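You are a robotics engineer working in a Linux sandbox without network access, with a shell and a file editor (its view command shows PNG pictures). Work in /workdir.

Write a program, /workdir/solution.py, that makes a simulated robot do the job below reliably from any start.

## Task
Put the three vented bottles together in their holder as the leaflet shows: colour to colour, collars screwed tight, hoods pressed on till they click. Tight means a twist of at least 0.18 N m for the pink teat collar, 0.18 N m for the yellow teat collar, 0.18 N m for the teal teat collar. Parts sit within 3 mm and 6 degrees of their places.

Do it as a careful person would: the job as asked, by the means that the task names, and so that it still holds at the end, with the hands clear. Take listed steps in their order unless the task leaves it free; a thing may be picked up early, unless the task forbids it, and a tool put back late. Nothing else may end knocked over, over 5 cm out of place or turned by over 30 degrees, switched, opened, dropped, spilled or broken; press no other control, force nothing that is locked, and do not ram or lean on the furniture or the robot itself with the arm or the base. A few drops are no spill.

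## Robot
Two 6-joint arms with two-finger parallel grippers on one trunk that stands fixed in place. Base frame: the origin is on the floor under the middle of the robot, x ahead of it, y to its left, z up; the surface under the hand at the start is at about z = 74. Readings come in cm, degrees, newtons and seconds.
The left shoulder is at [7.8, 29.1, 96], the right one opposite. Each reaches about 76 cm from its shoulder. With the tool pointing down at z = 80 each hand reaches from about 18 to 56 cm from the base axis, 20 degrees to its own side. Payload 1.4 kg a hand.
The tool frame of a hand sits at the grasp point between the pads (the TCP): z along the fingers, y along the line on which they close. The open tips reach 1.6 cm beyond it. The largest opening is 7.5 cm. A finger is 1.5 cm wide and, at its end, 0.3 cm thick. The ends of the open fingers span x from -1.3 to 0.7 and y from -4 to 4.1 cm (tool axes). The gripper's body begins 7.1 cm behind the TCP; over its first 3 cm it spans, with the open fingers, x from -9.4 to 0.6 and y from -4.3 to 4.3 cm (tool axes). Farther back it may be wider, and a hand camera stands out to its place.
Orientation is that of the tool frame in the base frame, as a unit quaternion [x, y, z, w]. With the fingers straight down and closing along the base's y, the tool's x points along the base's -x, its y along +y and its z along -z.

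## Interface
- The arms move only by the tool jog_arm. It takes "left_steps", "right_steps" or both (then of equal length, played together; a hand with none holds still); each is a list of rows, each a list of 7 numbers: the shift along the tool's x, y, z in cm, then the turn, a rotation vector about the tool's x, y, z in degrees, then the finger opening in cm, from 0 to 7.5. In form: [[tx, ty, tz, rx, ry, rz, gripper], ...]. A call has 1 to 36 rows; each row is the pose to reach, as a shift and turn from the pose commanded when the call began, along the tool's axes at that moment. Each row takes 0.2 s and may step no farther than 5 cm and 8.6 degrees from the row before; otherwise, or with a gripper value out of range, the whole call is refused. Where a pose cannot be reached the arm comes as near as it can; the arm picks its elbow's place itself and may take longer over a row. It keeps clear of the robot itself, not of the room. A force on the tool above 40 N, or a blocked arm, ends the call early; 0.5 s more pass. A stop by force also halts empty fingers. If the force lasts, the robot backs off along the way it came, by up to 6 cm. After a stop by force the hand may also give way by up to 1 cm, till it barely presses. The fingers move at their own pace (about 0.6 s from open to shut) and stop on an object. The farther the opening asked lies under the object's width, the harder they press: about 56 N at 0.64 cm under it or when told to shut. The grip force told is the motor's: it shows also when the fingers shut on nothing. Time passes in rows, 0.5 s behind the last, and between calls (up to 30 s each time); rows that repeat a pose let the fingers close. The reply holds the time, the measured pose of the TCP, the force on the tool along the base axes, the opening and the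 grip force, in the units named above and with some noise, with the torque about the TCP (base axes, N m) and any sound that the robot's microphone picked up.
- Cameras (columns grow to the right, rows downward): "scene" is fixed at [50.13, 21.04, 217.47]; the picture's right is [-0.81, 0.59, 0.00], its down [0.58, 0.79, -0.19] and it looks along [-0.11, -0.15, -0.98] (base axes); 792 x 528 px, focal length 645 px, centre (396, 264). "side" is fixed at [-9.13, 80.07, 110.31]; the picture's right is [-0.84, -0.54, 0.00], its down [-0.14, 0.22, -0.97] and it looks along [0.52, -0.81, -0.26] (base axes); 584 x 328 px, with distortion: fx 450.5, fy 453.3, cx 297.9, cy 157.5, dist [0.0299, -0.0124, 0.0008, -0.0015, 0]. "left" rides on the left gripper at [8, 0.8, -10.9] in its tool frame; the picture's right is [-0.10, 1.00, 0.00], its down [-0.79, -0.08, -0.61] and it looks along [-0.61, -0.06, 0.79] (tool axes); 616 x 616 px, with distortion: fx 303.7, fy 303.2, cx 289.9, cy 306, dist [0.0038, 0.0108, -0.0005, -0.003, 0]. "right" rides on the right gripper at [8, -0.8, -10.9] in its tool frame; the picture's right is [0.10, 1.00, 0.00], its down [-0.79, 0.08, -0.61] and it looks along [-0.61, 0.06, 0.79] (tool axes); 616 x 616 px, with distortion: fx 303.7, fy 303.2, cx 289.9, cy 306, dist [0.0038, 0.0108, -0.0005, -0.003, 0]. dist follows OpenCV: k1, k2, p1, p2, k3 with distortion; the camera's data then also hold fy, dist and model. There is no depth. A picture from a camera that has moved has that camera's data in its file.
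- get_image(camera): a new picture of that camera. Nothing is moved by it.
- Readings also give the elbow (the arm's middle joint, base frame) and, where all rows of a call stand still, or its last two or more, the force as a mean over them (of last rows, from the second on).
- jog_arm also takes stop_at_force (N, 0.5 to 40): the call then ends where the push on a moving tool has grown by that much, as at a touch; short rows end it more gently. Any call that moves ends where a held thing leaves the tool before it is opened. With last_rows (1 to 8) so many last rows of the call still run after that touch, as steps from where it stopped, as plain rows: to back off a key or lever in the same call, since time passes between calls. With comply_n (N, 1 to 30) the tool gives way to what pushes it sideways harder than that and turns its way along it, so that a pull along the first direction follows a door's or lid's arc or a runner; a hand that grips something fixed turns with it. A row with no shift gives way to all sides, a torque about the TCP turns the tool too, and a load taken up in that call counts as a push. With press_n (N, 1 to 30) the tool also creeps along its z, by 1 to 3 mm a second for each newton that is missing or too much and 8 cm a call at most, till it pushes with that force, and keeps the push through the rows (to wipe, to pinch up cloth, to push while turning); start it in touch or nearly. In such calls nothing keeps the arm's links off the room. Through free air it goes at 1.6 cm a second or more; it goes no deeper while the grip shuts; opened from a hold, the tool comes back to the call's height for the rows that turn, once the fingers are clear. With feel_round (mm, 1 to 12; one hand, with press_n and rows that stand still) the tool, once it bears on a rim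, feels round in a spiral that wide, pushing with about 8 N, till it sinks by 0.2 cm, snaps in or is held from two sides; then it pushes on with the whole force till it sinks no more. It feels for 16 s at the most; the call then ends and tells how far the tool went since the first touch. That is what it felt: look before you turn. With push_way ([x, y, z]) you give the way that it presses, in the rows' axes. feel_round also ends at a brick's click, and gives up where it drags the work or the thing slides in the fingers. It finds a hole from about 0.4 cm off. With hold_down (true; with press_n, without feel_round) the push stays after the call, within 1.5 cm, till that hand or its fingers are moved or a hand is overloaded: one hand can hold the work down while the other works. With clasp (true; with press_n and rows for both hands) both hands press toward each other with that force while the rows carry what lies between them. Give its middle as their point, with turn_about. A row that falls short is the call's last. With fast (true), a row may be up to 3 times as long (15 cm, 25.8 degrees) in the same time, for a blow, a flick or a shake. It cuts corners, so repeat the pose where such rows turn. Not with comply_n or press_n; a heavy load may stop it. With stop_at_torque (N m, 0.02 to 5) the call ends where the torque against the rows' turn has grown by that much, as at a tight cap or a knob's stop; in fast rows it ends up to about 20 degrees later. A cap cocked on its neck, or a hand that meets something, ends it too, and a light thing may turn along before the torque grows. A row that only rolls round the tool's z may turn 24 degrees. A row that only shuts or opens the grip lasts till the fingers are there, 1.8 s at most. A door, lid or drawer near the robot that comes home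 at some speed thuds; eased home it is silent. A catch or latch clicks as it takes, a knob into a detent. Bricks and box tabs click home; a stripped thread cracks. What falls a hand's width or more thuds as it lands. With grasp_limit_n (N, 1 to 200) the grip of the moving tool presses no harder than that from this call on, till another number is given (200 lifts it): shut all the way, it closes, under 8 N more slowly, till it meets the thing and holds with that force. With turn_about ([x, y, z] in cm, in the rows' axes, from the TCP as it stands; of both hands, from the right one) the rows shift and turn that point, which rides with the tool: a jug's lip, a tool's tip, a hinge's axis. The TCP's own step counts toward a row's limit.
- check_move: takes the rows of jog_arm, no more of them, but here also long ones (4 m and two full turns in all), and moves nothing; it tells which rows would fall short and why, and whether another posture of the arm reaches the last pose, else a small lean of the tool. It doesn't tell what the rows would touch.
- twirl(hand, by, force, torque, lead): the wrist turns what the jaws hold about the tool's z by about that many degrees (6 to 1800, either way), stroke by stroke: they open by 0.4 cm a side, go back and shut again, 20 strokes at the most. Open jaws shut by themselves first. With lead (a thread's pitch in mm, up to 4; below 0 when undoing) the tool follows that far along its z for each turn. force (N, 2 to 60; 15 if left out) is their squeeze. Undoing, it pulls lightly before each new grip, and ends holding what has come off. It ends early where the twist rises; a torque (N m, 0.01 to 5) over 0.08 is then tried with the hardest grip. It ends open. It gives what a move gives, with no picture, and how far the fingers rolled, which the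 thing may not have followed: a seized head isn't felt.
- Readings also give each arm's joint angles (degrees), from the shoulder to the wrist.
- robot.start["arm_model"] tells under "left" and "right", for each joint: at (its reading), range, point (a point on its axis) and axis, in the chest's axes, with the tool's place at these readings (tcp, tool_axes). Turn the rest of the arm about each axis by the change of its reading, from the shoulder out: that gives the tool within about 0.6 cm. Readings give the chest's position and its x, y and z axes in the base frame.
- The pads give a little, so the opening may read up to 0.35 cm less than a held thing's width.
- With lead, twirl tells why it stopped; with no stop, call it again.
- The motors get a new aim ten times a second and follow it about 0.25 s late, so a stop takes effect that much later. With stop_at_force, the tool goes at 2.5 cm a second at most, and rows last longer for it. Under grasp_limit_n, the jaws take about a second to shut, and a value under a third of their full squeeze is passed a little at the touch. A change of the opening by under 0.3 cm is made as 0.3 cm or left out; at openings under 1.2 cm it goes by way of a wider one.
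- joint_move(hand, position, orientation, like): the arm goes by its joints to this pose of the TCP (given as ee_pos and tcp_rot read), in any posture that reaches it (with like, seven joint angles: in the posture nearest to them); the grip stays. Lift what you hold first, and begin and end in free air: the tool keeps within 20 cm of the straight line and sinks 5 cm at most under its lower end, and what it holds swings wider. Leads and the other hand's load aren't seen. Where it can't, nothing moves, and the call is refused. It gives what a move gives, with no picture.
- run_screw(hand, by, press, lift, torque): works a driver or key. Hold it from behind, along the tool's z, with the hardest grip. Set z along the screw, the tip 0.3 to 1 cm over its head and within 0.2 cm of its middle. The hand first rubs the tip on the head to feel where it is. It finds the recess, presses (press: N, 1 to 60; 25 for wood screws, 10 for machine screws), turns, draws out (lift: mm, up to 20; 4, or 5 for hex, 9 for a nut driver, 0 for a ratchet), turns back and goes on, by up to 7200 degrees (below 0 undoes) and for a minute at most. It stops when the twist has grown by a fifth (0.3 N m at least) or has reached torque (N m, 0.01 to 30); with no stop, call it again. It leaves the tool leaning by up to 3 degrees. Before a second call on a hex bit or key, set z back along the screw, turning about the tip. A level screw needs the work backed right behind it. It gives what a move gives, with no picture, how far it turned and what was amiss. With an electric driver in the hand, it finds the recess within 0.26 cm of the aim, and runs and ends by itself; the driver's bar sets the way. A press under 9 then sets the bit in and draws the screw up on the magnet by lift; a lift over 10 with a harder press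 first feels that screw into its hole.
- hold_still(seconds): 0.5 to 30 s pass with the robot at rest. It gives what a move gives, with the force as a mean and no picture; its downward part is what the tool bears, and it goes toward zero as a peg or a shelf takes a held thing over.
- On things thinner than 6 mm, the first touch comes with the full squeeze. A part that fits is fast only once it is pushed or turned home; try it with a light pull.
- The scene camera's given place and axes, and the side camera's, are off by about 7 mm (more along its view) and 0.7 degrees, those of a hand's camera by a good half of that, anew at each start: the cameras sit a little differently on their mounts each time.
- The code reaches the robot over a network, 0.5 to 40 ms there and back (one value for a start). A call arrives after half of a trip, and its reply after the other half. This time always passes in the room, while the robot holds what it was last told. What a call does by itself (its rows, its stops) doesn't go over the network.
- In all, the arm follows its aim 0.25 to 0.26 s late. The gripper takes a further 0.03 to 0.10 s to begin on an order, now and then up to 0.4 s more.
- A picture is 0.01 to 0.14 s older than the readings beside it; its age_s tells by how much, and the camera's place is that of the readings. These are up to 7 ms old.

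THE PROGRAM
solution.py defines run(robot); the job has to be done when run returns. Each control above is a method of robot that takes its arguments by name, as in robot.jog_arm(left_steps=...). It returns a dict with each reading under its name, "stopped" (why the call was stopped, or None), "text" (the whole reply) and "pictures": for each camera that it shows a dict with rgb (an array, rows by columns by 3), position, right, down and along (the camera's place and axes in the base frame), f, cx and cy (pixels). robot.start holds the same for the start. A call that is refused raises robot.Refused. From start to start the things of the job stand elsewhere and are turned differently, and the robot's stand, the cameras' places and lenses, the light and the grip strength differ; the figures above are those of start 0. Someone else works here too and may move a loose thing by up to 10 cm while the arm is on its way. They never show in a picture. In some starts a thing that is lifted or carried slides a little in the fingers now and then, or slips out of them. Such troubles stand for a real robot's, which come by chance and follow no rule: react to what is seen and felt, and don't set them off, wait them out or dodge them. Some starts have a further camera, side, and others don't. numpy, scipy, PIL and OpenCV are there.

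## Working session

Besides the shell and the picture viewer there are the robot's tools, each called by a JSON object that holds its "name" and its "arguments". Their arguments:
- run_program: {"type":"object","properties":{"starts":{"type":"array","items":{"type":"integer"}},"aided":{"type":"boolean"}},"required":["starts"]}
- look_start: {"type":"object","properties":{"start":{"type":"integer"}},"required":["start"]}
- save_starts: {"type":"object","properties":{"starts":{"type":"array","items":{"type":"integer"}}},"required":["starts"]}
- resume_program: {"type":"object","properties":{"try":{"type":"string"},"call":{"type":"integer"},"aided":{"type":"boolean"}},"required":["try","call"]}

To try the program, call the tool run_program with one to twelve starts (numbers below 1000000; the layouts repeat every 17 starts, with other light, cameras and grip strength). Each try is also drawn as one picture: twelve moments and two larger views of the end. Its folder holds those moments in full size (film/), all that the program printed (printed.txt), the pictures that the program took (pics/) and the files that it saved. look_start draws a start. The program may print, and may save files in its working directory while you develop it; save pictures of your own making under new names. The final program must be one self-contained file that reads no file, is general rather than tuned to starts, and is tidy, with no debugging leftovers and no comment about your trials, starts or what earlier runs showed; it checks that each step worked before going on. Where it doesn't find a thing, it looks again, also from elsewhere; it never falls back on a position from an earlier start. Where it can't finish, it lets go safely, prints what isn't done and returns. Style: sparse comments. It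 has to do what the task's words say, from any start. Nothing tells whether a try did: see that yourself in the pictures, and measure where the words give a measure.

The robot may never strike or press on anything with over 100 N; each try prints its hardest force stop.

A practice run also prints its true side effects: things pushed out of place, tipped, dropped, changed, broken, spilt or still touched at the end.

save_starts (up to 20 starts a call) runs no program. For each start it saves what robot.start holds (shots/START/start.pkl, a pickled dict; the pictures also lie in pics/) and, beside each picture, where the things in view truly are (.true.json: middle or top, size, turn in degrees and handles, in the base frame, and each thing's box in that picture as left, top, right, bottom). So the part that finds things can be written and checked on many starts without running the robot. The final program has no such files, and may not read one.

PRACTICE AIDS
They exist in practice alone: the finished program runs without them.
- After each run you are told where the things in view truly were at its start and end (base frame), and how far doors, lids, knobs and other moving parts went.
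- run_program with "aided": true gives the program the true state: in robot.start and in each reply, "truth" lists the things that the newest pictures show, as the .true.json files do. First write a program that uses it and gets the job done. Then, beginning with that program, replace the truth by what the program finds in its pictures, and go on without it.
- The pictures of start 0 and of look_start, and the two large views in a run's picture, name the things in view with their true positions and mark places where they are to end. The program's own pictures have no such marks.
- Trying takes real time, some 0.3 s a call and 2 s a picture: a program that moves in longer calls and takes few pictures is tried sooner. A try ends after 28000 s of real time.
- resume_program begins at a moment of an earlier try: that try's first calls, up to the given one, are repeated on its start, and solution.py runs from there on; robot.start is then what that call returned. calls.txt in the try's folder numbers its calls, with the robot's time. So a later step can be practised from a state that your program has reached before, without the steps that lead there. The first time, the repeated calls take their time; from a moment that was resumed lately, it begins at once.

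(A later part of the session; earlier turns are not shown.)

{"name": "run_program", "arguments": {"starts": [1,2,4,5,6,7,8,9,10,11,12,13], "aided": true}}

```text
start 1: the program ran to its end; ended at 980 s after 484 calls; force stops 0; side effects: none; picture: runs/020_start1/film.png
truly, at the start (base frame, cm): bottle holder middle [46.0, 2.3, 75.8], turned -94.0 degrees; pink vented bottle middle [37.4, 34.7, 79.2], turned -112.0 degrees; vent tube middle [48.8, 31.6, 80.2], turned -84.0 degrees; yellow vented bottle middle [30.7, 26.6, 79.2], turned -94.0 degrees; vent tube middle [49.4, 26.2, 80.2], turned -84.0 degrees; teal vented bottle middle [25.0, 38.0, 79.2], turned -89.0 degrees; vent tube middle [50.0, 20.7, 80.2], turned -84.0 degrees; pink teat collar middle [36.6, -38.4, 76.6], turned -9.0 degrees; pink bottle hood middle [43.9, -16.9, 76.3], turned 6.0 degrees; yellow teat collar middle [34.0, -15.3, 76.6], turned 37.0 degrees; yellow bottle hood middle [37.7, -25.0, 76.3], turned 1.0 degrees; teal teat collar middle [25.9, -23.0, 76.6], turned 19.0 degrees; teal bottle hood middle [54.7, -24.1, 76.3], turned 11.0 degrees; drying stand middle [49.4, 26.2, 78.8], turned -84.0 degrees; leaflet middle [70.7, 4.3, 87.3], turned -78.0 degrees
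truly, at the end (base frame, cm): bottle holder middle [46.0, 2.3, 75.8], turned -94.0 degrees; pink vented bottle middle [46.5, 10.4, 80.3], turned 122.0 degrees; vent tube middle [45.3, -5.8, 82.0], turned -94.0 degrees; yellow vented bottle middle [45.9, 2.3, 80.3], turned -172.0 degrees; vent tube middle [46.6, 10.4, 82.0], turned -150.0 degrees; teal vented bottle middle [45.3, -5.8, 80.3], turned 148.0 degrees; vent tube middle [45.8, 2.3, 82.0], turned -126.0 degrees; pink teat collar middle [46.5, 10.4, 86.9], turned 131.0 degrees; pink bottle hood middle [46.5, 10.4, 88.0], turned 42.0 degrees; yellow teat collar middle [45.9, 2.3, 86.9], turned 129.0 degrees; yellow bottle hood middle [45.9, 2.3, 88.0], turned 41.0 degrees; teal teat collar middle [45.3, -5.8, 86.9], turned 110.0 degrees; teal bottle hood middle [45.3, -5.8, 88.0], turned 47.0 degrees; drying stand middle [49.3, 26.2, 78.8], turned -84.0 degrees
]
[450]    pick teal hood [ 0.06 -0.3   0.02] 1.0 ERR [ 0.29 -0.21  0.04] tilt 0
[453]    grip [-0.05 -0.1  -0.11] 4.21
[454]       cross right [44.25 -6.54 93.1 ] [((0.8), 93), ((0.0), 95)]
[456]       held teal hood [ 0.01  0.03 -0.06] [ 0. -0. -0.] [(0.6), (0.52), (0.18)] ERR [ 0.13  0.35 -0.12] tilt 0
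[456]       holder [-0.02  0.21  0.39] 0.9
[456]       seat teal bottle [-0.13 -0.04  0.06] [0. 0. 1.] 0.76 ERR [ 0.04 -0.02  0.05] tilt 0
[456]    over teal hood [ 0.15 -0.04] 0.98 0.19 TRUE miss [ 0.1 -0.2] tilt 0 foot 90.6
[457]       settle [-0.02 -0.13 -0.23] [0. 0. 0. 0. 0. 0.]
[458]       settle [ 0.01 -0.02  0.09] [ 0.1   0.05 -0.39  0.31  0.08 -0.01]
[459]       held teal hood [ 0.01  0.01 -0.01] [ 0. -0.  0.] [(0.59), (0.45), (0.16)] ERR [ 0.08  0.17 -0.12] tilt 0
[459]       holder [ 0.01 -0.04  0.01] 0.97
[459]       seat teal bottle [-0.13 -0.04  0.07] [0. 0. 1.] 0.76 ERR [ 0.03 -0.02  0.06] tilt 0
[459]    over teal hood [0.03 0.03] 1.08 0.19 TRUE miss [ 0.  -0.2] tilt 0 foot 90.7
[460]    down 0 0 0.19 [ 0.1 -0.7  1.4]
[461]    down 0 0 -0.06 [1.1 0.2 1.9]
[465]       holder [ 0.03  0.02 -0.03] 0.98
[465]       seat teal bottle [-0.13 -0.06  0.02] [0.01 0.   1.  ] 0.74 ERR [ 0.04 -0.02  0.01] tilt 0
[465]    check teal hood [-0.09 -0.05  0.06] 2.28 0.63 ERR [ 0.03  0.08 -0.04] tilt 0
[465] MARK press hood teal
[465]       cross right [44.74 -5.98 94.93] [((0.0), 95)]
[467]       holder [ 0.   -0.08 -0.1 ] 0.98
[467]       seat teal bottle [-0.13 -0.08  0.04] [0.   0.01 1.  ] 0.81 ERR [ 0.03 -0.03  0.03] tilt 0
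[469]       settle [-0.   -0.17 -0.35] [0. 0. 0. 0. 0. 0.]
[470]       settle [ 0.04 -0.02 -0.14] [ 0.09 -0.19 -0.14  0.02 -0.05 -0.02]
[472]    press 15 6.5 [-0.6  0.3  5. ] [0.07 0.03 0.13] False
[473]    press 15 9.0 [ 0.  -0.7  5.8] [0.03 0.06 0.03] False
[474]    press 15 11.5 [-1.1 -0.5  7.7] [ 0.02  0.03 -0.04] False
[475]    press 15 14.0 [-3.3 -2.1 10.3] [ 0.03  0.05 -0.09] False
[476]    press 15 16.5 [ 2.   0.9 15.4] [ 0.04  0.05 -0.13] False
[477]    press 15 19.0 [-0.2 -0.5 16.7] [-0.    0.06 -0.19] False
[478] jog_arm heard: snap
[478]    press 15 21.5 [ 0.2 -0.7 18.8] [ 0.01  0.07 -0.21] True
[482]       holder [ 0.1  -0.07 -0.08] 1.0
[482]       seat teal bottle [-0.13 -0.06  0.01] [0. 0. 1.] 0.74 ERR [0.03 0.07 0.  ] tilt 0
[482]    check teal hood [-0.02 -0.01 -0.02] 0.61 0.74 ERR [ 0.05  0.09 -0.02] tilt 0
[482]       cross left [ 28.  40. 101.] [((0.0), 101)]
[483]       cross right [ 28. -40. 101.] [((0.0), 101)]

start 2: the program ran to its end; ended at 1012 s after 504 calls; force stops 0; side effects: none; picture: runs/020_start2/film.png
truly, at the start (base frame, cm): bottle holder middle [44.4, 5.9, 75.8], turned -76.0 degrees; pink vented bottle middle [41.4, 35.0, 79.2], turned -113.0 degrees; vent tube middle [53.6, 40.9, 80.2], turned -73.0 degrees; yellow vented bottle middle [25.2, 20.0, 79.2], turned -104.0 degrees; vent tube middle [55.3, 35.7, 80.2], turned -73.0 degrees; teal vented bottle middle [29.4, 36.7, 79.2], turned -63.0 degrees; vent tube middle [56.9, 30.4, 80.2], turned -73.0 degrees; pink teat collar middle [33.8, -33.4, 76.6], turned 26.0 degrees; pink bottle hood middle [51.9, -17.3, 76.3], turned 33.0 degrees; yellow teat collar middle [25.4, -10.2, 76.6], turned 37.0 degrees; yellow bottle hood middle [43.3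, -36.2, 76.3], turned -32.0 degrees; teal teat collar middle [34.9, -19.4, 76.6], turned 39.0 degrees; teal bottle hood middle [49.8, -24.8, 76.3], turned 4.0 degrees; leaflet middle [70.0, -8.4, 87.3], turned -79.0 degrees; drying stand middle [55.3, 35.7, 78.8], turned -73.0 degrees
truly, at the end (base frame, cm): bottle holder middle [44.4, 5.9, 75.8], turned -76.0 degrees; pink vented bottle middle [42.3, 13.7, 80.3], turned 170.0 degrees; vent tube middle [46.3, -1.9, 82.0], turned -69.0 degrees; yellow vented bottle middle [44.3, 5.9, 80.3], turned -132.0 degrees; vent tube middle [42.3, 13.7, 82.0], turned -129.0 degrees; teal vented bottle middle [46.2, -1.9, 80.3], turned -122.0 degrees; vent tube middle [44.3, 6.0, 82.0], turned -97.0 degrees; pink teat collar middle [42.3, 13.7, 86.9], turned -177.0 degrees; pink bottle hood middle [42.3, 13.7, 88.0], turned 59.0 degrees; yellow teat collar middle [44.3, 5.9, 86.9], turned 117.0 degrees; yellow bottle hood middle [44.3, 5.9, 88.0], turned 42.0 degrees; teal teat collar middle [46.2, -1.9, 86.9], turned -146.0 degrees; teal bottle hood middle [46.2, -1.9, 88.0], turned 54.0 degrees; drying stand middle [55.2, 35.7, 78.8], turned -73.0 degrees
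), 103)]
[470]    pick teal hood [ 0.02 -0.19  0.08] 0.99 ERR [ 0.47 -0.37  0.08] tilt 0
[473]    grip [-0.07  0.03 -0.28] 4.22
[474]       cross right [46.58 -3.92 92.88] [((0.9), 93), ((0.0), 95)]
[476]       held teal hood [-0.03 -0.06  0.02] [-0.  0. -0.] [(0.57), (0.53), (0.17)] ERR [ 0.12  0.35 -0.14] tilt 1
[476]       holder [-0.05  0.2   0.54] 0.92
[476]       seat teal bottle [-0.06 -0.03  0.02] [0. 0. 1.] 0.79 ERR [-0.01  0.02  0.01] tilt 0
[476]    over teal hood [-0.  -0.1] 1.16 0.42 TRUE miss [-0.1 -0.2] tilt 1 foot 90.7
[477]       settle [-0.03 -0.13 -0.1 ] [0. 0. 0. 0. 0. 0.]
[478]       settle [0.   0.01 0.18] [ 0.03  0.14 -0.35  0.24 -0.14 -0.12]
[479]       held teal hood [ 0.01  0.01 -0.02] [-0.  0.  0.] [(0.55), (0.57), (0.18)] ERR [ 0.13  0.06 -0.14] tilt 1
[479]       holder [-0.02 -0.04 -0.11] 0.96
[479]       seat teal bottle [-0.05 -0.03  0.01] [0. 0. 1.] 0.79 ERR [-0.    0.02 -0.  ] tilt 0
[479]    over teal hood [0.04 0.06] 1.16 0.07 TRUE miss [-0.1  0. ] tilt 1 foot 90.8
[480]    down 0 0 -0.06 [0.3 0.1 1.5]
[481]    down 0 0 -0.1 [ 0.  -0.6  2.1]
[485]       holder [0.08 0.05 0.06] 0.98
[485]       seat teal bottle [-0.07 -0.05  0.08] [0. 0. 1.] 0.81 ERR [-0.02  0.    0.07] tilt 0
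[485]    check teal hood [-0.01 -0.05 -0.03] 0.84 0.69 ERR [ 0.02 -0.12 -0.13] tilt 0
[485] MARK press hood teal
[485]       cross right [46.95 -3.27 94.93] [((0.0), 95)]
[487]       holder [ 0.04 -0.15 -0.08] 0.97
[487]       seat teal bottle [-0.02  0.   -0.02] [-0.  0.  1.] 0.81 ERR [ 0.01  0.06 -0.03] tilt 0
[489]       settle [ 0.07 -0.2  -0.62] [0. 0. 0. 0. 0. 0.]
[490]       settle [ 0.   -0.04 -0.12] [ 0.16 -0.41 -0.07  0.03  0.1   0.13]
[492]    press 20 6.5 [3.3 2.2 7.1] [-0.05  0.03  0.06] False
[493]    press 20 9.0 [-0.4 -0.7  6.3] [-0.09 -0.04 -0.02] False
[494]    press 20 11.5 [-0.7 -0.8  7.7] [-0.18 -0.05 -0.08] False
[495]    press 20 14.0 [ 0.8  0.3 11.6] [-0.15 -0.02 -0.15] False
[496]    press 20 16.5 [ 1.4  0.9 15.2] [-0.18 -0.05 -0.23] False
[497]    press 20 19.0 [-2.  -1.3 15.5] [-0.26 -0.06 -0.28] False
[498] jog_arm heard: snap
[498]    press 20 21.5 [-1.2 -1.1 17.9] [-0.29 -0.09 -0.33] True
[502]       holder [ 0.05 -0.03 -0.03] 0.99
[502]       seat teal bottle [-0.07 -0.02 -0.  ] [0. 0. 1.] 0.73 ERR [ 0.08  0.04 -0.01] tilt 0
[502]    check teal hood [-0.12 -0.08 -0.04] 0.87 0.77 ERR [-0.03 -0.02 -0.04] tilt 0
[502]       cross left [ 28.  40. 101.] [((0.0), 101)]
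[503]       cross right [ 28. -40. 101.] [((0.0), 101)]

start 4: the program ran to its end; ended at 524 s after 295 calls; force stops 0; side effects: none; picture: runs/020_start4/film.png
truly, at the start (base frame, cm): bottle holder middle [46.0, 1.9, 75.8], turned -60.0 degrees; pink vented bottle middle [39.8, 20.4, 79.2], turned -75.0 degrees; vent tube middle [55.2, 36.4, 80.2], turned -105.0 degrees; yellow vented bottle middle [36.0, 28.1, 79.2], turned -82.0 degrees; vent tube middle [53.8, 31.1, 80.2], turned -105.0 degrees; teal vented bottle middle [28.3, 41.2, 79.2], turned -102.0 degrees; vent tube middle [52.3, 25.8, 80.2], turned -105.0 degrees; pink teat collar middle [31.4, -34.8, 76.6], turned 14.0 degrees; pink bottle hood middle [51.0, -18.3, 76.3], turned 9.0 degrees; yellow teat collar middle [29.1, -12.0, 76.6], turned -24.0 degrees; yellow bottle hood middle [52.4, -36.1, 76.3], turned -13.0 degrees; teal teat collar middle [36.0, -19.6, 76.6], turned 7.0 degrees; teal bottle hood middle [59.3, -21.5, 76.3], turned -23.0 degrees; drying stand middle [53.8, 31.1, 78.8], turned -105.0 degrees
truly, at the end (base frame, cm): bottle holder middle [46.0, 1.9, 75.8], turned -60.0 degrees; pink vented bottle middle [41.9, 8.9, 80.3], turned -80.0 degrees; vent tube middle [50.0, -5.1, 82.0], turned 167.0 degrees; yellow vented bottle middle [46.0, 1.9, 80.3], turned -83.0 degrees; vent tube middle [41.9, 8.8, 82.0], turned -118.0 degrees; teal vented bottle middle [50.0, -5.1, 80.3], turned -179.0 degrees; vent tube middle [45.9, 2.0, 82.0], turned -143.0 degrees; pink teat collar middle [41.0, 7.0, 87.4], turned 118.0 degrees; pink bottle hood middle [51.0, -18.3, 76.3], turned 9.0 degrees; yellow teat collar middle [29.1, -12.0, 76.6],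 turned -24.0 degrees; yellow bottle hood middle [52.4, -36.1, 76.3], turned -13.0 degrees; teal teat collar middle [36.0, -19.6, 76.6], turned 7.0 degrees; teal bottle hood middle [59.3, -21.5, 76.3], turned -23.0 degrees; drying stand middle [53.5, 31.2, 78.8], turned -106.0 degrees
yellow collar [ 28.76 -13.12  74.  ] [(0.62), (0.86), (0.88), (0.7), (0.72), (0.72), (0.68)] ERR [ 0.51 -0.06 -0.02] tilt 0
[292]       at teal collar [ 35.65 -20.78  74.  ] [(0.52), (0.86), (0.91), (0.85), (0.73), (0.69), (0.67), (0.74), (0.75)] ERR [ 0.51 -0.11 -0.02] tilt 0
[292]       at pink hood [ 50.71 -19.4   74.  ] [(1.0), (0.84), (1.0), (1.0), (0.66), (1.0), (0.91), (0.96), (1.0), (0.94), (0.94), (0.97)] ERR [ 0.57 -0.03  0.  ] tilt 0
[292]       at yellow hood [ 52.42 -37.74  74.  ] [(1.0), (0.49), (0.99), (0.93), (1.0), (0.98), (0.85)] ERR [ 0.88 -0.56  0.  ] tilt 0
[292]       at teal hood [ 59.02 -22.51  74.  ] [(1.0), (1.0), (1.0), (1.0), (1.0), (1.0), (1.0), (0.98), (1.0), (0.98), (0.97), (1.0)] ERR [0.57 0.07 0.  ] tilt 0
[292]       cross right [ 27.36 -16.79 103.  ] [((0.0), 103)]
[294]       at pink collar None [(0.63)] 
[294]       at yellow collar [ 28.73 -13.13  74.  ] [(0.62), (0.86), (0.88), (0.7), (0.72), (0.72), (0.68), (0.66)] ERR [ 0.49 -0.06 -0.02] tilt 0
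[294]       at teal collar [ 35.63 -20.78  74.  ] [(0.52), (0.86), (0.91), (0.85), (0.73), (0.69), (0.67), (0.74), (0.75), (0.68)] ERR [ 0.49 -0.11 -0.02] tilt 0
[294]       at pink hood [ 50.69 -19.41  74.  ] [(1.0), (0.84), (1.0), (1.0), (0.66), (1.0), (0.91), (0.96), (1.0), (0.94), (0.94), (0.97), (0.93)] ERR [ 0.55 -0.03  0.  ] tilt 0
[294]       at yellow hood [ 52.42 -37.74  74.  ] [(1.0), (0.49), (0.99), (0.93), (1.0), (0.98), (0.85)] ERR [ 0.88 -0.56  0.  ] tilt 0
[294]       at teal hood [ 59.01 -22.52  74.  ] [(1.0), (1.0), (1.0), (1.0), (1.0), (1.0), (1.0), (0.98), (1.0), (0.98), (0.97), (1.0), (0.73)] ERR [0.57 0.06 0.  ] tilt 0
Trying again: the pink collar is nowhere to be seen.
[295]    TRUE pink teat collar [41.0, 7.0, 87.4] yaw 118.0 tilt 43 [83.3, 91.5]
[295]  left p [ 27.9   40.12 101.14] qerr [-0.01 -0.37 -0.12  0.26 -0.19 -0.2 ] F [1.8 1.1 1. ] T [-0.01  0.02 -0.02] w 7.04 0.0
[295]  right p [ 27.14 -16.91 103.13] qerr [-0.58  0.58 -0.86  0.42 -0.5   0.37] F [3.  1.5 1.8] T [ 0.07 -0.01  0.03] w 6.99 0.0
Traceback (most recent call last):
  File "solution.py", line 1533, in run
    try: experiment(rig, spy)
         ~~~~~~~~~~^^^^^^^^^^
  File "solution.py", line 1567, in experiment
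    g.work()
    ~~~~~~^^
  File "solution.py", line 1449, in work
    self.persist(self.install, part)
    ~~~~~~~~~~~~^^^^^^^^^^^^^^^^^^^^
  File "solution.py", line 1438, in persist
    raise Trouble(f"gave up on the {part}")
<run_path>.Trouble: gave up on the pink collar

start 5: the program ran to its end; ended at 1155 s after 576 calls; force stops 0; side effects: none; picture: runs/020_start5/film.png
truly, at the start (base frame, cm): bottle holder middle [42.6, 4.7, 75.8], turned -97.0 degrees; pink vented bottle middle [36.6, 37.0, 79.2], turned -103.0 degrees; vent tube middle [48.6, 33.7, 80.2], turned -76.0 degrees; yellow vented bottle middle [25.0, 21.6, 79.2], turned -60.0 degrees; vent tube middle [50.0, 28.3, 80.2], turned -76.0 degrees; teal vented bottle middle [26.6, 35.7, 79.2], turned -59.0 degrees; vent tube middle [51.4, 23.0, 80.2], turned -76.0 degrees; pink teat collar middle [25.1, -35.2, 76.6], turned 37.0 degrees; pink bottle hood middle [54.4, -17.4, 76.3], turned 24.0 degrees; yellow teat collar middle [29.6, -13.3, 76.6], turned 7.0 degrees; yellow bottle hood middle [35.1, -29.3, 76.3], turned -1.0 degrees; teal teat collar middle [26.7, -21.7, 76.6], turned 5.0 degrees; teal bottle hood middle [54.8, -24.4, 76.3], turned 0.0 degrees; drying stand middle [50.0, 28.3, 78.8], turned -76.0 degrees; leaflet middle [70.3, 0.0, 87.3], turned -92.0 degrees
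truly, at the end (base frame, cm): bottle holder middle [42.6, 4.7, 75.8], turned -97.0 degrees; pink vented bottle middle [43.6, 12.6, 80.3], turned 130.0 degrees; vent tube middle [42.5, 4.8, 82.0], turned 178.0 degrees; yellow vented bottle middle [42.5, 4.8, 80.3], turned -128.0 degrees; vent tube middle [41.4, -3.3, 82.0], turned -94.0 degrees; teal vented bottle middle [41.4, -3.3, 80.3], turned 169.0 degrees; vent tube middle [43.7, 12.6, 82.0], turned -146.0 degrees; pink teat collar middle [43.6, 12.6, 86.9], turned -143.0 degrees; pink bottle hood middle [43.6, 12.6, 88.0], turned 4.0 degrees; yellow teat collar middle [42.5, 4.8, 86.9], turned 71.0 degrees; yellow bottle hood middle [42.5, 4.8, 88.0], turned 40.0 degrees; teal teat collar middle [41.4, -3.3, 86.9], turned 99.0 degrees; teal bottle hood middle [41.4, -3.3, 88.0], turned 30.0 degrees; drying stand middle [49.8, 28.7, 78.8], turned -76.0 degrees
3), ((0.0), 95)]
[546]       held teal hood [-0.01 -0.04 -0.12] [-0.  0.  0.] [(0.63), (0.48), (0.23)] ERR [ 0.03  0.1  -0.2 ] tilt 0
[546]       holder [-0.16  0.04  0.25] 0.88
[546]       seat teal bottle [-0.12 -0.1  -0.01] [0.01 0.   1.  ] 0.79 ERR [ 0.13 -0.02 -0.02] tilt 0
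[546]    over teal hood [0.29 0.05] 1.0 0.11 TRUE miss [0.3 0. ] tilt 0 foot 90.7
[547]       settle [ 0.05 -0.23  0.02] [0. 0. 0. 0. 0. 0.]
[548]       settle [ 0.04 -0.05 -0.05] [ 0.16  0.05 -0.04 -0.09  0.02  0.09]
[549]       held teal hood [-0.03 -0.02  0.03] [-0.  0.  0.] [(0.61), (0.49), (0.22)] ERR [ 0.19  0.05 -0.12] tilt 1
[549]       holder [0.01 0.   0.05] 0.97
[549]       seat teal bottle [-0.13 -0.11  0.01] [0.   0.01 1.  ] 0.79 ERR [ 0.12 -0.02 -0.  ] tilt 0
[549]    over teal hood [ 0.02 -0.06] 0.98 0.37 TRUE miss [ 0.  -0.1] tilt 1 foot 90.6
[550]    down 0 0 -0.15 [-0.3 -0.3  1.1]
[551]    down 0 0 -0.09 [-0.8  0.1  3.2]
[555]       holder [ 0.14 -0.03 -0.13] 1.0
[555]       seat teal bottle [-0.11 -0.08  0.03] [0. 0. 1.] 0.76 ERR [ 0.03 -0.01  0.02] tilt 0
[555]    check teal hood [-0.07 -0.01  0.12] 1.49 0.64 ERR [ 0.01 -0.1   0.02] tilt 0
[555] MARK press hood teal
[555]       cross right [41.15 -2.19 94.93] [((0.0), 95)]
[557]       holder [-0.01 -0.02 -0.06] 0.96
[557]       seat teal bottle [-0.12 -0.11  0.11] [0.   0.01 1.  ] 0.85 ERR [ 0.01 -0.02  0.1 ] tilt 0
[559]       settle [ 0.2  -0.03 -0.16] [0. 0. 0. 0. 0. 0.]
[560]       settle [-0.02 -0.1  -0.2 ] [ 0.08 -0.17  0.06  0.17 -0.02  0.16]
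[561]       settle [ 0.05 -0.1   0.17] [ 0.17 -0.22 -0.12  0.23  0.07  0.03]
[562]       settle [-0.05  0.11 -0.15] [ 0.22 -0.15 -0.01  0.1  -0.03  0.08]
[563]       settle [-0.1   0.1  -0.19] [ 0.16 -0.33  0.09  0.06  0.08  0.12]
[565]    press 15 6.5 [4.1 2.7 6.8] [-0.14  0.05  0.03] False
[566]    press 15 9.0 [0.6 0.2 8.1] [-0.16  0.06  0.01] False
[567]    press 15 11.5 [-1.7 -2.3  8.7] [-0.22  0.08 -0.  ] False
[568]    press 15 14.0 [ 1.5  0.6 12.6] [-0.24  0.04 -0.03] False
[569]    press 15 16.5 [ 2.5  1.4 15.3] [-0.29  0.06 -0.07] False
[570] jog_arm heard: snap
[570]    press 15 19.0 [ 1.8  0.9 17.3] [-0.26  0.03 -0.07] True
[574]       holder [-0.02 -0.04  0.03] 0.98
[574]       seat teal bottle [-0.12 -0.07 -0.03] [0. 0. 1.] 0.69 ERR [ 0.13  0.   -0.04] tilt 0
[574]    check teal hood [-0.03 -0.03 -0.03] 0.55 0.77 ERR [ 0.12 -0.   -0.03] tilt 0
[574]       cross left [ 28.  40. 101.] [((0.0), 101)]
[575]       cross right [ 28. -40. 101.] [((0.0), 101)]

start 6: the program ran to its end; ended at 1160 s after 602 calls; force stops 0; side effects: none; picture: runs/020_start6/film.png
truly, at the start (base frame, cm): bottle holder middle [41.8, 6.3, 75.8], turned -60.0 degrees; pink vented bottle middle [39.0, 26.1, 79.2], turned -108.0 degrees; vent tube middle [49.7, 42.9, 80.2], turned -86.0 degrees; yellow vented bottle middle [23.8, 22.7, 79.2], turned -69.0 degrees; vent tube middle [50.1, 37.5, 80.2], turned -86.0 degrees; teal vented bottle middle [25.6, 33.9, 79.2], turned -44.0 degrees; vent tube middle [50.6, 32.0, 80.2], turned -86.0 degrees; pink teat collar middle [31.8, -33.1, 76.6], turned 16.0 degrees; pink bottle hood middle [38.6, -13.4, 76.3], turned -12.0 degrees; yellow teat collar middle [29.9, -15.7, 76.6], turned -18.0 degrees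; yellow bottle hood middle [48.8, -32.4, 76.3], turned 30.0 degrees; teal teat collar middle [33.5, -23.8, 76.6], turned 37.0 degrees; teal bottle hood middle [46.8, -14.0, 76.3], turned -11.0 degrees; drying stand middle [50.1, 37.5, 78.8], turned -86.0 degrees; leaflet middle [71.4, -3.1, 87.3], turned -105.0 degrees
truly, at the end (base frame, cm): bottle holder middle [41.8, 6.3, 75.8], turned -60.0 degrees; pink vented bottle middle [37.8, 13.3, 80.3], turned -153.0 degrees; vent tube middle [45.7, -0.7, 82.0], turned 156.0 degrees; yellow vented bottle middle [41.8, 6.2, 80.3], turned -41.0 degrees; vent tube middle [41.8, 6.2, 82.0], turned -89.0 degrees; teal vented bottle middle [45.6, -0.8, 80.3], turned -169.0 degrees; vent tube middle [37.8, 13.4, 82.0], turned -127.0 degrees; pink teat collar middle [37.8, 13.3, 86.9], turned -174.0 degrees; pink bottle hood middle [37.8, 13.3, 88.0], turned 44.0 degrees; yellow teat collar middle [41.8, 6.2, 86.9], turned 78.0 degrees; yellow bottle hood middle [41.8, 6.2, 88.0], turned 110.0 degrees; teal teat collar middle [45.6, -0.8, 86.9], turned -172.0 degrees; teal bottle hood middle [45.6, -0.8, 88.0], turned 45.0 degrees; drying stand middle [50.0, 37.5, 78.8], turned -85.0 degrees
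] [ 0. -0.  0.] [(0.59), (0.59), (0.2)] ERR [-0.09  0.63 -0.34] tilt 0
[571]       holder [-0.2   0.22  0.3 ] 0.79
[571]       seat teal bottle [-0.09 -0.11  0.08] [0. 0. 1.] 0.78 ERR [ 0.02 -0.01  0.07] tilt 0
[571]    over teal hood [0.24 0.18] 1.16 0.12 TRUE miss [ 0.2 -0.2] tilt 0 foot 90.9
[572]       settle [ 0.11 -0.07 -0.15] [0. 0. 0. 0. 0. 0.]
[573]       settle [ 0.07 -0.09 -0.24] [ 0.05 -0.04 -0.14  0.22 -0.1  -0.03]
[574]       settle [0.08 0.03 0.27] [ 0.13  0.02 -0.58  0.64 -0.08  0.01]
[575]       settle [0.06 0.04 0.15] [ 0.16  0.12 -0.43  0.59 -0.06  0.04]
[576]       held teal hood [-0.02 -0.07  0.07] [ 0. -0. -0.] [(0.6), (0.46), (0.24)] ERR [ 0.09  0.28 -0.29] tilt 1
[576]       holder [-0.01 -0.04 -0.11] 0.96
[576]       seat teal bottle [-0.1  -0.09  0.03] [0.   0.01 1.  ] 0.77 ERR [0.02 0.01 0.02] tilt 0
[576]    over teal hood [ 0.07 -0.01] 1.21 0.24 TRUE miss [ 0.  -0.3] tilt 1 foot 91.0
[577]    down 0 0 -0.28 [-1.5 -2.3  1.5]
[578]    down 0 0 -0.21 [-0.8 -1.3  1.8]
[582]       holder [ 0.12 -0.06 -0.12] 0.93
[582]       seat teal bottle [-0.1  -0.12  0.06] [0.   0.01 1.  ] 0.77 ERR [0.01 0.09 0.05] tilt 0
[582]    check teal hood [-0.04 -0.09  0.18] 0.71 0.68 ERR [0.09 0.06 0.08] tilt 0
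[582] MARK press hood teal
[582]       cross right [45.85 -0.8  94.93] [((0.0), 95)]
[584]       holder [ 0.02 -0.05  0.09] 0.92
[584]       seat teal bottle [-0.09 -0.1   0.07] [-0.    0.01  1.  ] 0.84 ERR [-0.    0.1   0.06] tilt 0
[586]       settle [ 0.14 -0.02 -0.46] [0. 0. 0. 0. 0. 0.]
[587]       settle [ 0.09 -0.07 -0.32] [ 0.09 -0.6   0.6  -0.31  0.08  0.09]
[588]       settle [-0.04  0.04  0.1 ] [ 0.12 -0.74  0.42 -0.08 -0.01  0.12]
[590]    press 20 6.5 [4.8 2.2 7.5] [-0.13  0.05  0.04] False
[591]    press 20 9.0 [1.3 0.1 7.5] [-0.18  0.01 -0.06] False
[592]    press 20 11.5 [-0.2 -0.7  9.6] [-0.23  0.02 -0.12] False
[593]    press 20 14.0 [-0.9 -1.  10.6] [-0.32 -0.02 -0.18] False
[594]    press 20 16.5 [-1.  -0.9 12.7] [-0.36 -0.03 -0.23] False
[595]    press 20 19.0 [ 0.3  0.3 15. ] [-0.43 -0.07 -0.33] False
[596] jog_arm heard: snap
[596]    press 20 21.5 [-1.4 -1.8 18. ] [-0.4  -0.05 -0.35] True
[600]       holder [-0.01  0.03  0.06] 0.91
[600]       seat teal bottle [-0.1  -0.07 -0.04] [0.   0.01 1.  ] 0.76 ERR [ 0.11  0.13 -0.05] tilt 0
[600]    check teal hood [-0.08 -0.07  0.03] 0.31 0.76 ERR [0.05 0.1  0.03] tilt 0
[600]       cross left [ 28.  40. 101.] [((0.0), 101)]
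[601]       cross right [ 28. -40. 101.] [((0.0), 101)]

start 7: the program ran to its end; ended at 483 s after 277 calls; force stops 0; side effects: vb vent0 is still touched; picture: runs/020_start7/film.png
truly, at the start (base frame, cm): bottle holder middle [44.0, 5.1, 75.8], turned -68.0 degrees; pink vented bottle middle [36.2, 35.6, 79.2], turned -98.0 degrees; vent tube middle [49.3, 41.9, 80.2], turned -74.0 degrees; yellow vented bottle middle [30.0, 21.9, 79.2], turned -96.0 degrees; vent tube middle [50.8, 36.6, 80.2], turned -74.0 degrees; teal vented bottle middle [25.9, 33.0, 79.2], turned -56.0 degrees; vent tube middle [52.3, 31.3, 80.2], turned -74.0 degrees; pink teat collar middle [39.9, -25.9, 76.6], turned -5.0 degrees; pink bottle hood middle [54.6, -13.6, 76.3], turned -7.0 degrees; yellow teat collar middle [23.8, -14.3, 76.6], turned 18.0 degrees; yellow bottle hood middle [54.6, -35.2, 76.3], turned 22.0 degrees; teal teat collar middle [33.9, -15.0, 76.6], turned -29.0 degrees; teal bottle hood middle [55.1, -22.3, 76.3], turned 25.0 degrees; drying stand middle [50.8, 36.6, 78.8], turned -74.0 degrees
truly, at the end (base frame, cm): bottle holder middle [44.0, 5.1, 75.8], turned -68.0 degrees; pink vented bottle middle [40.9, 12.7, 80.3], turned -134.0 degrees; vent tube middle [47.6, -2.7, 90.0], turned -78.0 degrees; yellow vented bottle middle [43.9, 5.1, 80.3], turned -100.0 degrees; vent tube middle [50.7, 36.6, 80.2], turned -74.0 degrees; teal vented bottle middle [46.8, -2.2, 80.3], turned -135.0 degrees; vent tube middle [52.2, 31.3, 80.2], turned -74.0 degrees; pink teat collar middle [39.9, -25.9, 76.6], turned -5.0 degrees; pink bottle hood middle [54.6, -13.6, 76.3], turned -7.0 degrees; yellow teat collar middle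 [23.8, -14.3, 76.6], turned 18.0 degrees; yellow bottle hood middle [54.6, -35.2, 76.3], turned 22.0 degrees; teal teat collar middle [33.9, -15.0, 76.6], turned -29.0 degrees; teal bottle hood middle [55.1, -22.3, 76.3], turned 25.0 degrees; leaflet middle [74.7, 11.8, 87.3], turned -82.0 degrees; drying stand middle [50.7, 36.6, 78.8], turned -74.0 degrees
the teal bottle [ 0.01 -0.   -0.  ] [ 0. -0.  0.] [(0.75)] ERR [-1.02  0.68  1.22] tilt 5
[251]       holder [ 0.09 -0.12 -0.44] 0.44
[251]       seat teal bottle [-0.06 -0.07  0.17] [0. 0. 1.] 0.79 ERR [-0.02 -0.08  0.16] tilt 0
[251]    over vent for the teal bottle [ 0.1  -0.06] 1.1 0.15 TRUE miss [ 1.1 -0.8] tilt 5 foot 85.2
[252]    down 0 0 -0.01 [ 3.9 -2.9  1.4]
[253]    down 0 0 1.11 [ 0.7 -1.6  3. ]
[255]       settle [ 0.11 -0.07  0.74] [ 0.09 -0.68 -0.09 -0.01  0.   -0.04]
[256]       settle [ 0.04 -0.07  0.28] [ 0.1  -0.11 -0.22  0.18  0.02  0.08]
[257]       settle [-0.06  0.04 -0.05] [ 0.09 -0.03  0.   -0.    0.05  0.02]
[258]    down 0.2 0 0.97 [ 1.1 -0.4  7. ]
[260]       settle [-0.01 -0.06 -0.14] [ 0.09 -0.03  0.   -0.    0.05  0.02]
[261]    down -0.2 0 0.88 [ 0.5 -0.4  4.7]
[263]       settle [ 0.05 -0.05  0.23] [ 0.09 -0.03  0.   -0.    0.05  0.02]
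[264]       settle [-0.07  0.07 -0.28] [ 0.11  0.03  0.19 -0.16  0.11 -0.03]
[265]       settle [ 0.06 -0.01  0.15] [ 0.1   0.05 -0.21  0.19  0.07 -0.08]
[266]    down 0.1 0.2 0.93 [ 0.6 -0.7  6.1]
[268]       settle [0.12 0.04 0.  ] [ 0.1   0.05 -0.21  0.19  0.07 -0.08]
[269]       settle [-0.09  0.01 -0.09] [ 0.15  0.   -0.16  0.25 -0.01 -0.12]
[270]    down 0.1 -0.2 0.89 [ 1.  -0.7  5.9]
[272]       settle [-0.1   0.02  0.18] [ 0.15  0.   -0.16  0.25 -0.01 -0.12]
[273]       settle [-0.02 -0.04  0.16] [ 0.14  0.24 -0.33  0.24  0.05 -0.14]
[274]    down 0.4 0 0.94 [ 0.6 -1.6  6. ]
Trying again: the vent for the teal bottle does not go down into its place.
[277]    TRUE vent tube [47.6, -2.7, 90.0] yaw -78.0 tilt 10 [84.6, 95.4]
[277]    TRUE vent tube [50.7, 36.6, 80.2] yaw -74.0 tilt 0 [75.2, 85.3]
[277]    TRUE vent tube [52.2, 31.3, 80.2] yaw -74.0 tilt 0 [75.2, 85.3]
[277]  left p [48.29 -3.45 95.67] qerr [-0.27  0.58  1.83 -1.36 -0.33 -0.33] F [ 0.2  0.3 -0.9] T [-0.03 -0.01 -0.04] w 1.69 11.6
[277]  right p [ 27.76 -40.16 101.02] qerr [-0.14  0.06 -0.    0.19 -0.12 -0.36] F [ 0.5 -1.1 -0.2] T [0.03 0.   0.02] w 7.51 0.1
Traceback (most recent call last):
  File "solution.py", line 1533, in run
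    try: experiment(rig, spy)
         ~~~~~~~~~~^^^^^^^^^^
  File "solution.py", line 1567, in experiment
    g.work()
    ~~~~~~^^
  File "solution.py", line 1449, in work
    self.persist(self.install, part)
    ~~~~~~~~~~~~^^^^^^^^^^^^^^^^^^^^
  File "solution.py", line 1438, in persist
    raise Trouble(f"gave up on the {part}")
<run_path>.Trouble: gave up on the vent for the teal bottle

start 8: the program ran to its end; ended at 970 s after 490 calls; force stops 0; side effects: none; picture: runs/020_start8/film.png
truly, at the start (base frame, cm): bottle holder middle [41.9, -0.3, 75.8], turned -88.0 degrees; pink vented bottle middle [43.1, 23.5, 79.2], turned -150.0 degrees; vent tube middle [55.0, 36.8, 80.2], turned -98.0 degrees; yellow vented bottle middle [33.3, 26.1, 79.2], turned -114.0 degrees; vent tube middle [54.2, 31.3, 80.2], turned -98.0 degrees; teal vented bottle middle [32.8, 35.8, 79.2], turned -85.0 degrees; vent tube middle [53.4, 25.9, 80.2], turned -98.0 degrees; pink teat collar middle [31.3, -35.5, 76.6], turned 35.0 degrees; pink bottle hood middle [39.4, -18.7, 76.3], turned -17.0 degrees; yellow teat collar middle [29.6, -14.6, 76.6], turned -18.0 degrees; yellow bottle hood middle [42.2, -26.9, 76.3], turned -19.0 degrees; teal teat collar middle [31.9, -25.8, 76.6], turned -28.0 degrees; teal bottle hood middle [52.3, -27.5, 76.3], turned -14.0 degrees; drying stand middle [54.2, 31.3, 78.8], turned -98.0 degrees; leaflet middle [70.7, -3.6, 87.3], turned -83.0 degrees
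truly, at the end (base frame, cm): bottle holder middle [41.9, -0.3, 75.8], turned -88.0 degrees; pink vented bottle middle [41.5, 7.8, 80.3], turned 132.0 degrees; vent tube middle [42.1, -8.3, 82.0], turned 162.0 degrees; yellow vented bottle middle [41.8, -0.3, 80.3], turned -167.0 degrees; vent tube middle [41.8, -0.3, 82.0], turned 168.0 degrees; teal vented bottle middle [42.0, -8.3, 80.3], turned -111.0 degrees; vent tube middle [41.4, 7.8, 82.0], turned -160.0 degrees; pink teat collar middle [41.5, 7.8, 86.9], turned -163.0 degrees; pink bottle hood middle [41.5, 7.8, 88.0], turned 43.0 degrees; yellow teat collar middle [41.8, -0.3, 86.9], turned 101.0 degrees; yellow bottle hood middle [41.8, -0.3, 88.0], turned 27.0 degrees; teal teat collar middle [42.0, -8.3, 86.9], turned 112.0 degrees; teal bottle hood middle [42.0, -8.3, 88.0], turned 33.0 degrees; drying stand middle [54.1, 31.4, 78.8], turned -98.0 degrees
hood [ 0.03 -0.08  0.02] 1.0 ERR [ 0.08 -0.28 -0.1 ] tilt 0
[459]    grip [-0.09 -0.16 -0.1 ] 4.22
[460]       cross right [40.8  -9.31 93.11] [((1.1), 93), ((0.0), 95)]
[462]       held teal hood [ 0.01  0.05 -0.12] [ 0. -0. -0.] [(0.58), (0.59), (0.16)] ERR [ 0.11  0.18 -0.2 ] tilt 0
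[462]       holder [-0.2  -0.02  0.1 ] 0.92
[462]       seat teal bottle [-0.1   0.01 -0.08] [ 0.01 -0.    1.  ] 0.81 ERR [ 0.12  0.01 -0.09] tilt 0
[462]    over teal hood [0.22 0.2 ] 0.9 0.23 TRUE miss [0.1 0. ] tilt 0 foot 90.6
[463]       settle [ 0.07 -0.07 -0.08] [0. 0. 0. 0. 0. 0.]
[464]       settle [-0.04 -0.03  0.05] [ 0.09 -0.18  0.16 -0.14  0.01 -0.05]
[465]       held teal hood [-0.01 -0.01  0.01] [ 0. -0. -0.] [(0.57), (0.44), (0.2)] ERR [ 0.32  0.16 -0.23] tilt 0
[465]       holder [0.07 0.05 0.02] 0.97
[465]       seat teal bottle [-0.1  -0.   -0.02] [0. 0. 1.] 0.78 ERR [ 0.1   0.   -0.03] tilt 0
[465]    over teal hood [-0.08 -0.08] 1.07 0.25 TRUE miss [-0.2 -0.2] tilt 0 foot 90.8
[466]    down 0 0 0.11 [-0.4  0.1  1.2]
[467]    down 0 0 -0.14 [1.2 0.6 2.8]
[471]       holder [0.1  0.03 0.02] 0.99
[471]       seat teal bottle [-0.11 -0.05  0.03] [0. 0. 1.] 0.79 ERR [ 0.09 -0.03  0.02] tilt 0
[471]    check teal hood [-0.04 -0.08  0.14] 1.17 0.73 ERR [ 0.09 -0.1   0.04] tilt 0
[471] MARK press hood teal
[471]       cross right [41.31 -8.73 94.91] [((0.0), 95)]
[473]       holder [ 0.03 -0.15 -0.15] 1.0
[473]       seat teal bottle [-0.12 -0.    0.01] [ 0.01 -0.    1.  ] 0.86 ERR [ 0.09 -0.   -0.  ] tilt 0
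[475]       settle [0.11 0.07 0.07] [0. 0. 0. 0. 0. 0.]
[476]       settle [-0.14 -0.09 -0.22] [-0.02 -0.07  0.2  -0.02 -0.08 -0.11]
[477]       settle [ 0.08  0.05 -0.03] [ 0.02 -0.02 -0.17  0.12  0.01 -0.11]
[479]    press 10 6.5 [ 1.6  0.5 10.8] [ 0.06  0.03 -0.03] False
[480]    press 10 9.0 [ 2.4  0.9 11.8] [ 0.03  0.04 -0.08] False
[481]    press 10 11.5 [ 1.4  1.  14.1] [ 0.02  0.02 -0.13] False
[482]    press 10 14.0 [-2.6 -1.3 13.7] [-0.02  0.   -0.19] False
[483]    press 10 16.5 [ 0.1 -0.3 17.6] [-0.   -0.02 -0.24] False
[484] jog_arm heard: snap
[484]    press 10 19.0 [-2.5 -1.8 18.7] [ 0.    0.03 -0.28] True
[488]       holder [0.02 0.07 0.  ] 0.96
[488]       seat teal bottle [-0.11 -0.   -0.04] [ 0.01 -0.    1.  ] 0.81 ERR [ 0.1   0.   -0.05] tilt 0
[488]    check teal hood [-0.   -0.01 -0.06] 0.25 0.76 ERR [ 0.13 -0.01 -0.06] tilt 0
[488]       cross left [ 28.  40. 101.] [((0.0), 101)]
[489]       cross right [ 28. -40. 101.] [((0.0), 101)]

start 9: the program ran to its end; ended at 622 s after 317 calls; force stops 0; side effects: none; picture: runs/020_start9/film.png
truly, at the start (base frame, cm): bottle holder middle [39.5, 4.2, 75.8], turned -81.0 degrees; pink vented bottle middle [37.9, 37.9, 79.2], turned -99.0 degrees; vent tube middle [53.9, 41.4, 80.2], turned -99.0 degrees; yellow vented bottle middle [40.5, 29.8, 79.2], turned -101.0 degrees; vent tube middle [53.0, 36.0, 80.2], turned -99.0 degrees; teal vented bottle middle [28.1, 25.1, 79.2], turned -75.0 degrees; vent tube middle [52.2, 30.5, 80.2], turned -99.0 degrees; pink teat collar middle [24.5, -27.8, 76.6], turned -7.0 degrees; pink bottle hood middle [42.4, -14.2, 76.3], turned -4.0 degrees; yellow teat collar middle [25.0, -13.4, 76.6], turned 2.0 degrees; yellow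 bottle hood middle [32.0, -29.1, 76.3], turned -26.0 degrees; teal teat collar middle [22.5, -21.1, 76.6], turned -3.0 degrees; teal bottle hood middle [50.7, -17.5, 76.3], turned 9.0 degrees; drying stand middle [53.0, 36.0, 78.8], turned -99.0 degrees
truly, at the end (base frame, cm): bottle holder middle [39.5, 4.2, 75.8], turned -81.0 degrees; pink vented bottle middle [38.1, 12.2, 80.3], turned 172.0 degrees; vent tube middle [40.8, -3.7, 82.0], turned 175.0 degrees; yellow vented bottle middle [39.5, 4.3, 80.3], turned -153.0 degrees; vent tube middle [39.5, 4.4, 82.0], turned 141.0 degrees; teal vented bottle middle [40.8, -3.7, 80.3], turned -68.0 degrees; vent tube middle [38.1, 12.2, 82.0], turned -162.0 degrees; pink teat collar middle [38.1, 12.2, 86.9], turned -142.0 degrees; pink bottle hood middle [42.4, -14.2, 76.3], turned -4.0 degrees; yellow teat collar middle [39.5, 4.3, 86.9], turned 75.0 degrees; yellow bottle hood middle [32.0, -29.1, 76.3], turned -26.0 degrees; teal teat collar middle [22.5, -21.1, 76.6], turned -3.0 degrees; teal bottle hood middle [50.7, -17.5, 76.3], turned 9.0 degrees; drying stand middle [52.8, 36.0, 78.8], turned -99.0 degrees
0.08  0.1 ] tilt 0
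[303] jog_arm right hand out of reach, approached as far as the arm can: row 1 (row 1: the arm would meet the robot's body; short by 0.6 cm and 0.0 degrees)
Trying again: the right hand stopped short: out of reach.
[304]    TRUE teal teat collar [22.5, -21.1, 76.6] yaw -3.0 tilt 0 [74.0, 79.2]
[304]  left p [ 27.91  40.02 101.04] qerr [ 0.18  0.32 -0.15 -0.51 -0.34 -0.45] F [ 2.5 -0.1  0.8] T [-0.06 -0.04 -0.05] w 7.46 0.1
[304]  right p [ 22.16 -21.44  81.17] qerr [0. 0. 0. 0. 0. 0.] F [ 0.3 -0.6  2. ] T [-0.07  0.03 -0.02] w 6.94 0.1
[305]    plan teal collar right [ 4.29 89.76 25.  ] 29.11 18.55
[305]       cross right [ 22.21 -21.41  82.38] [((0.0), 82)]
[307]    pick teal collar [ 0.02 -0.    0.  ] 0.75 ERR [0.02 0.07 0.1 ] tilt 0
[309] jog_arm right hand out of reach, approached as far as the arm can: row 3 (row 3: the arm would meet the robot's body; short by 0.5 cm and 0.0 degrees)
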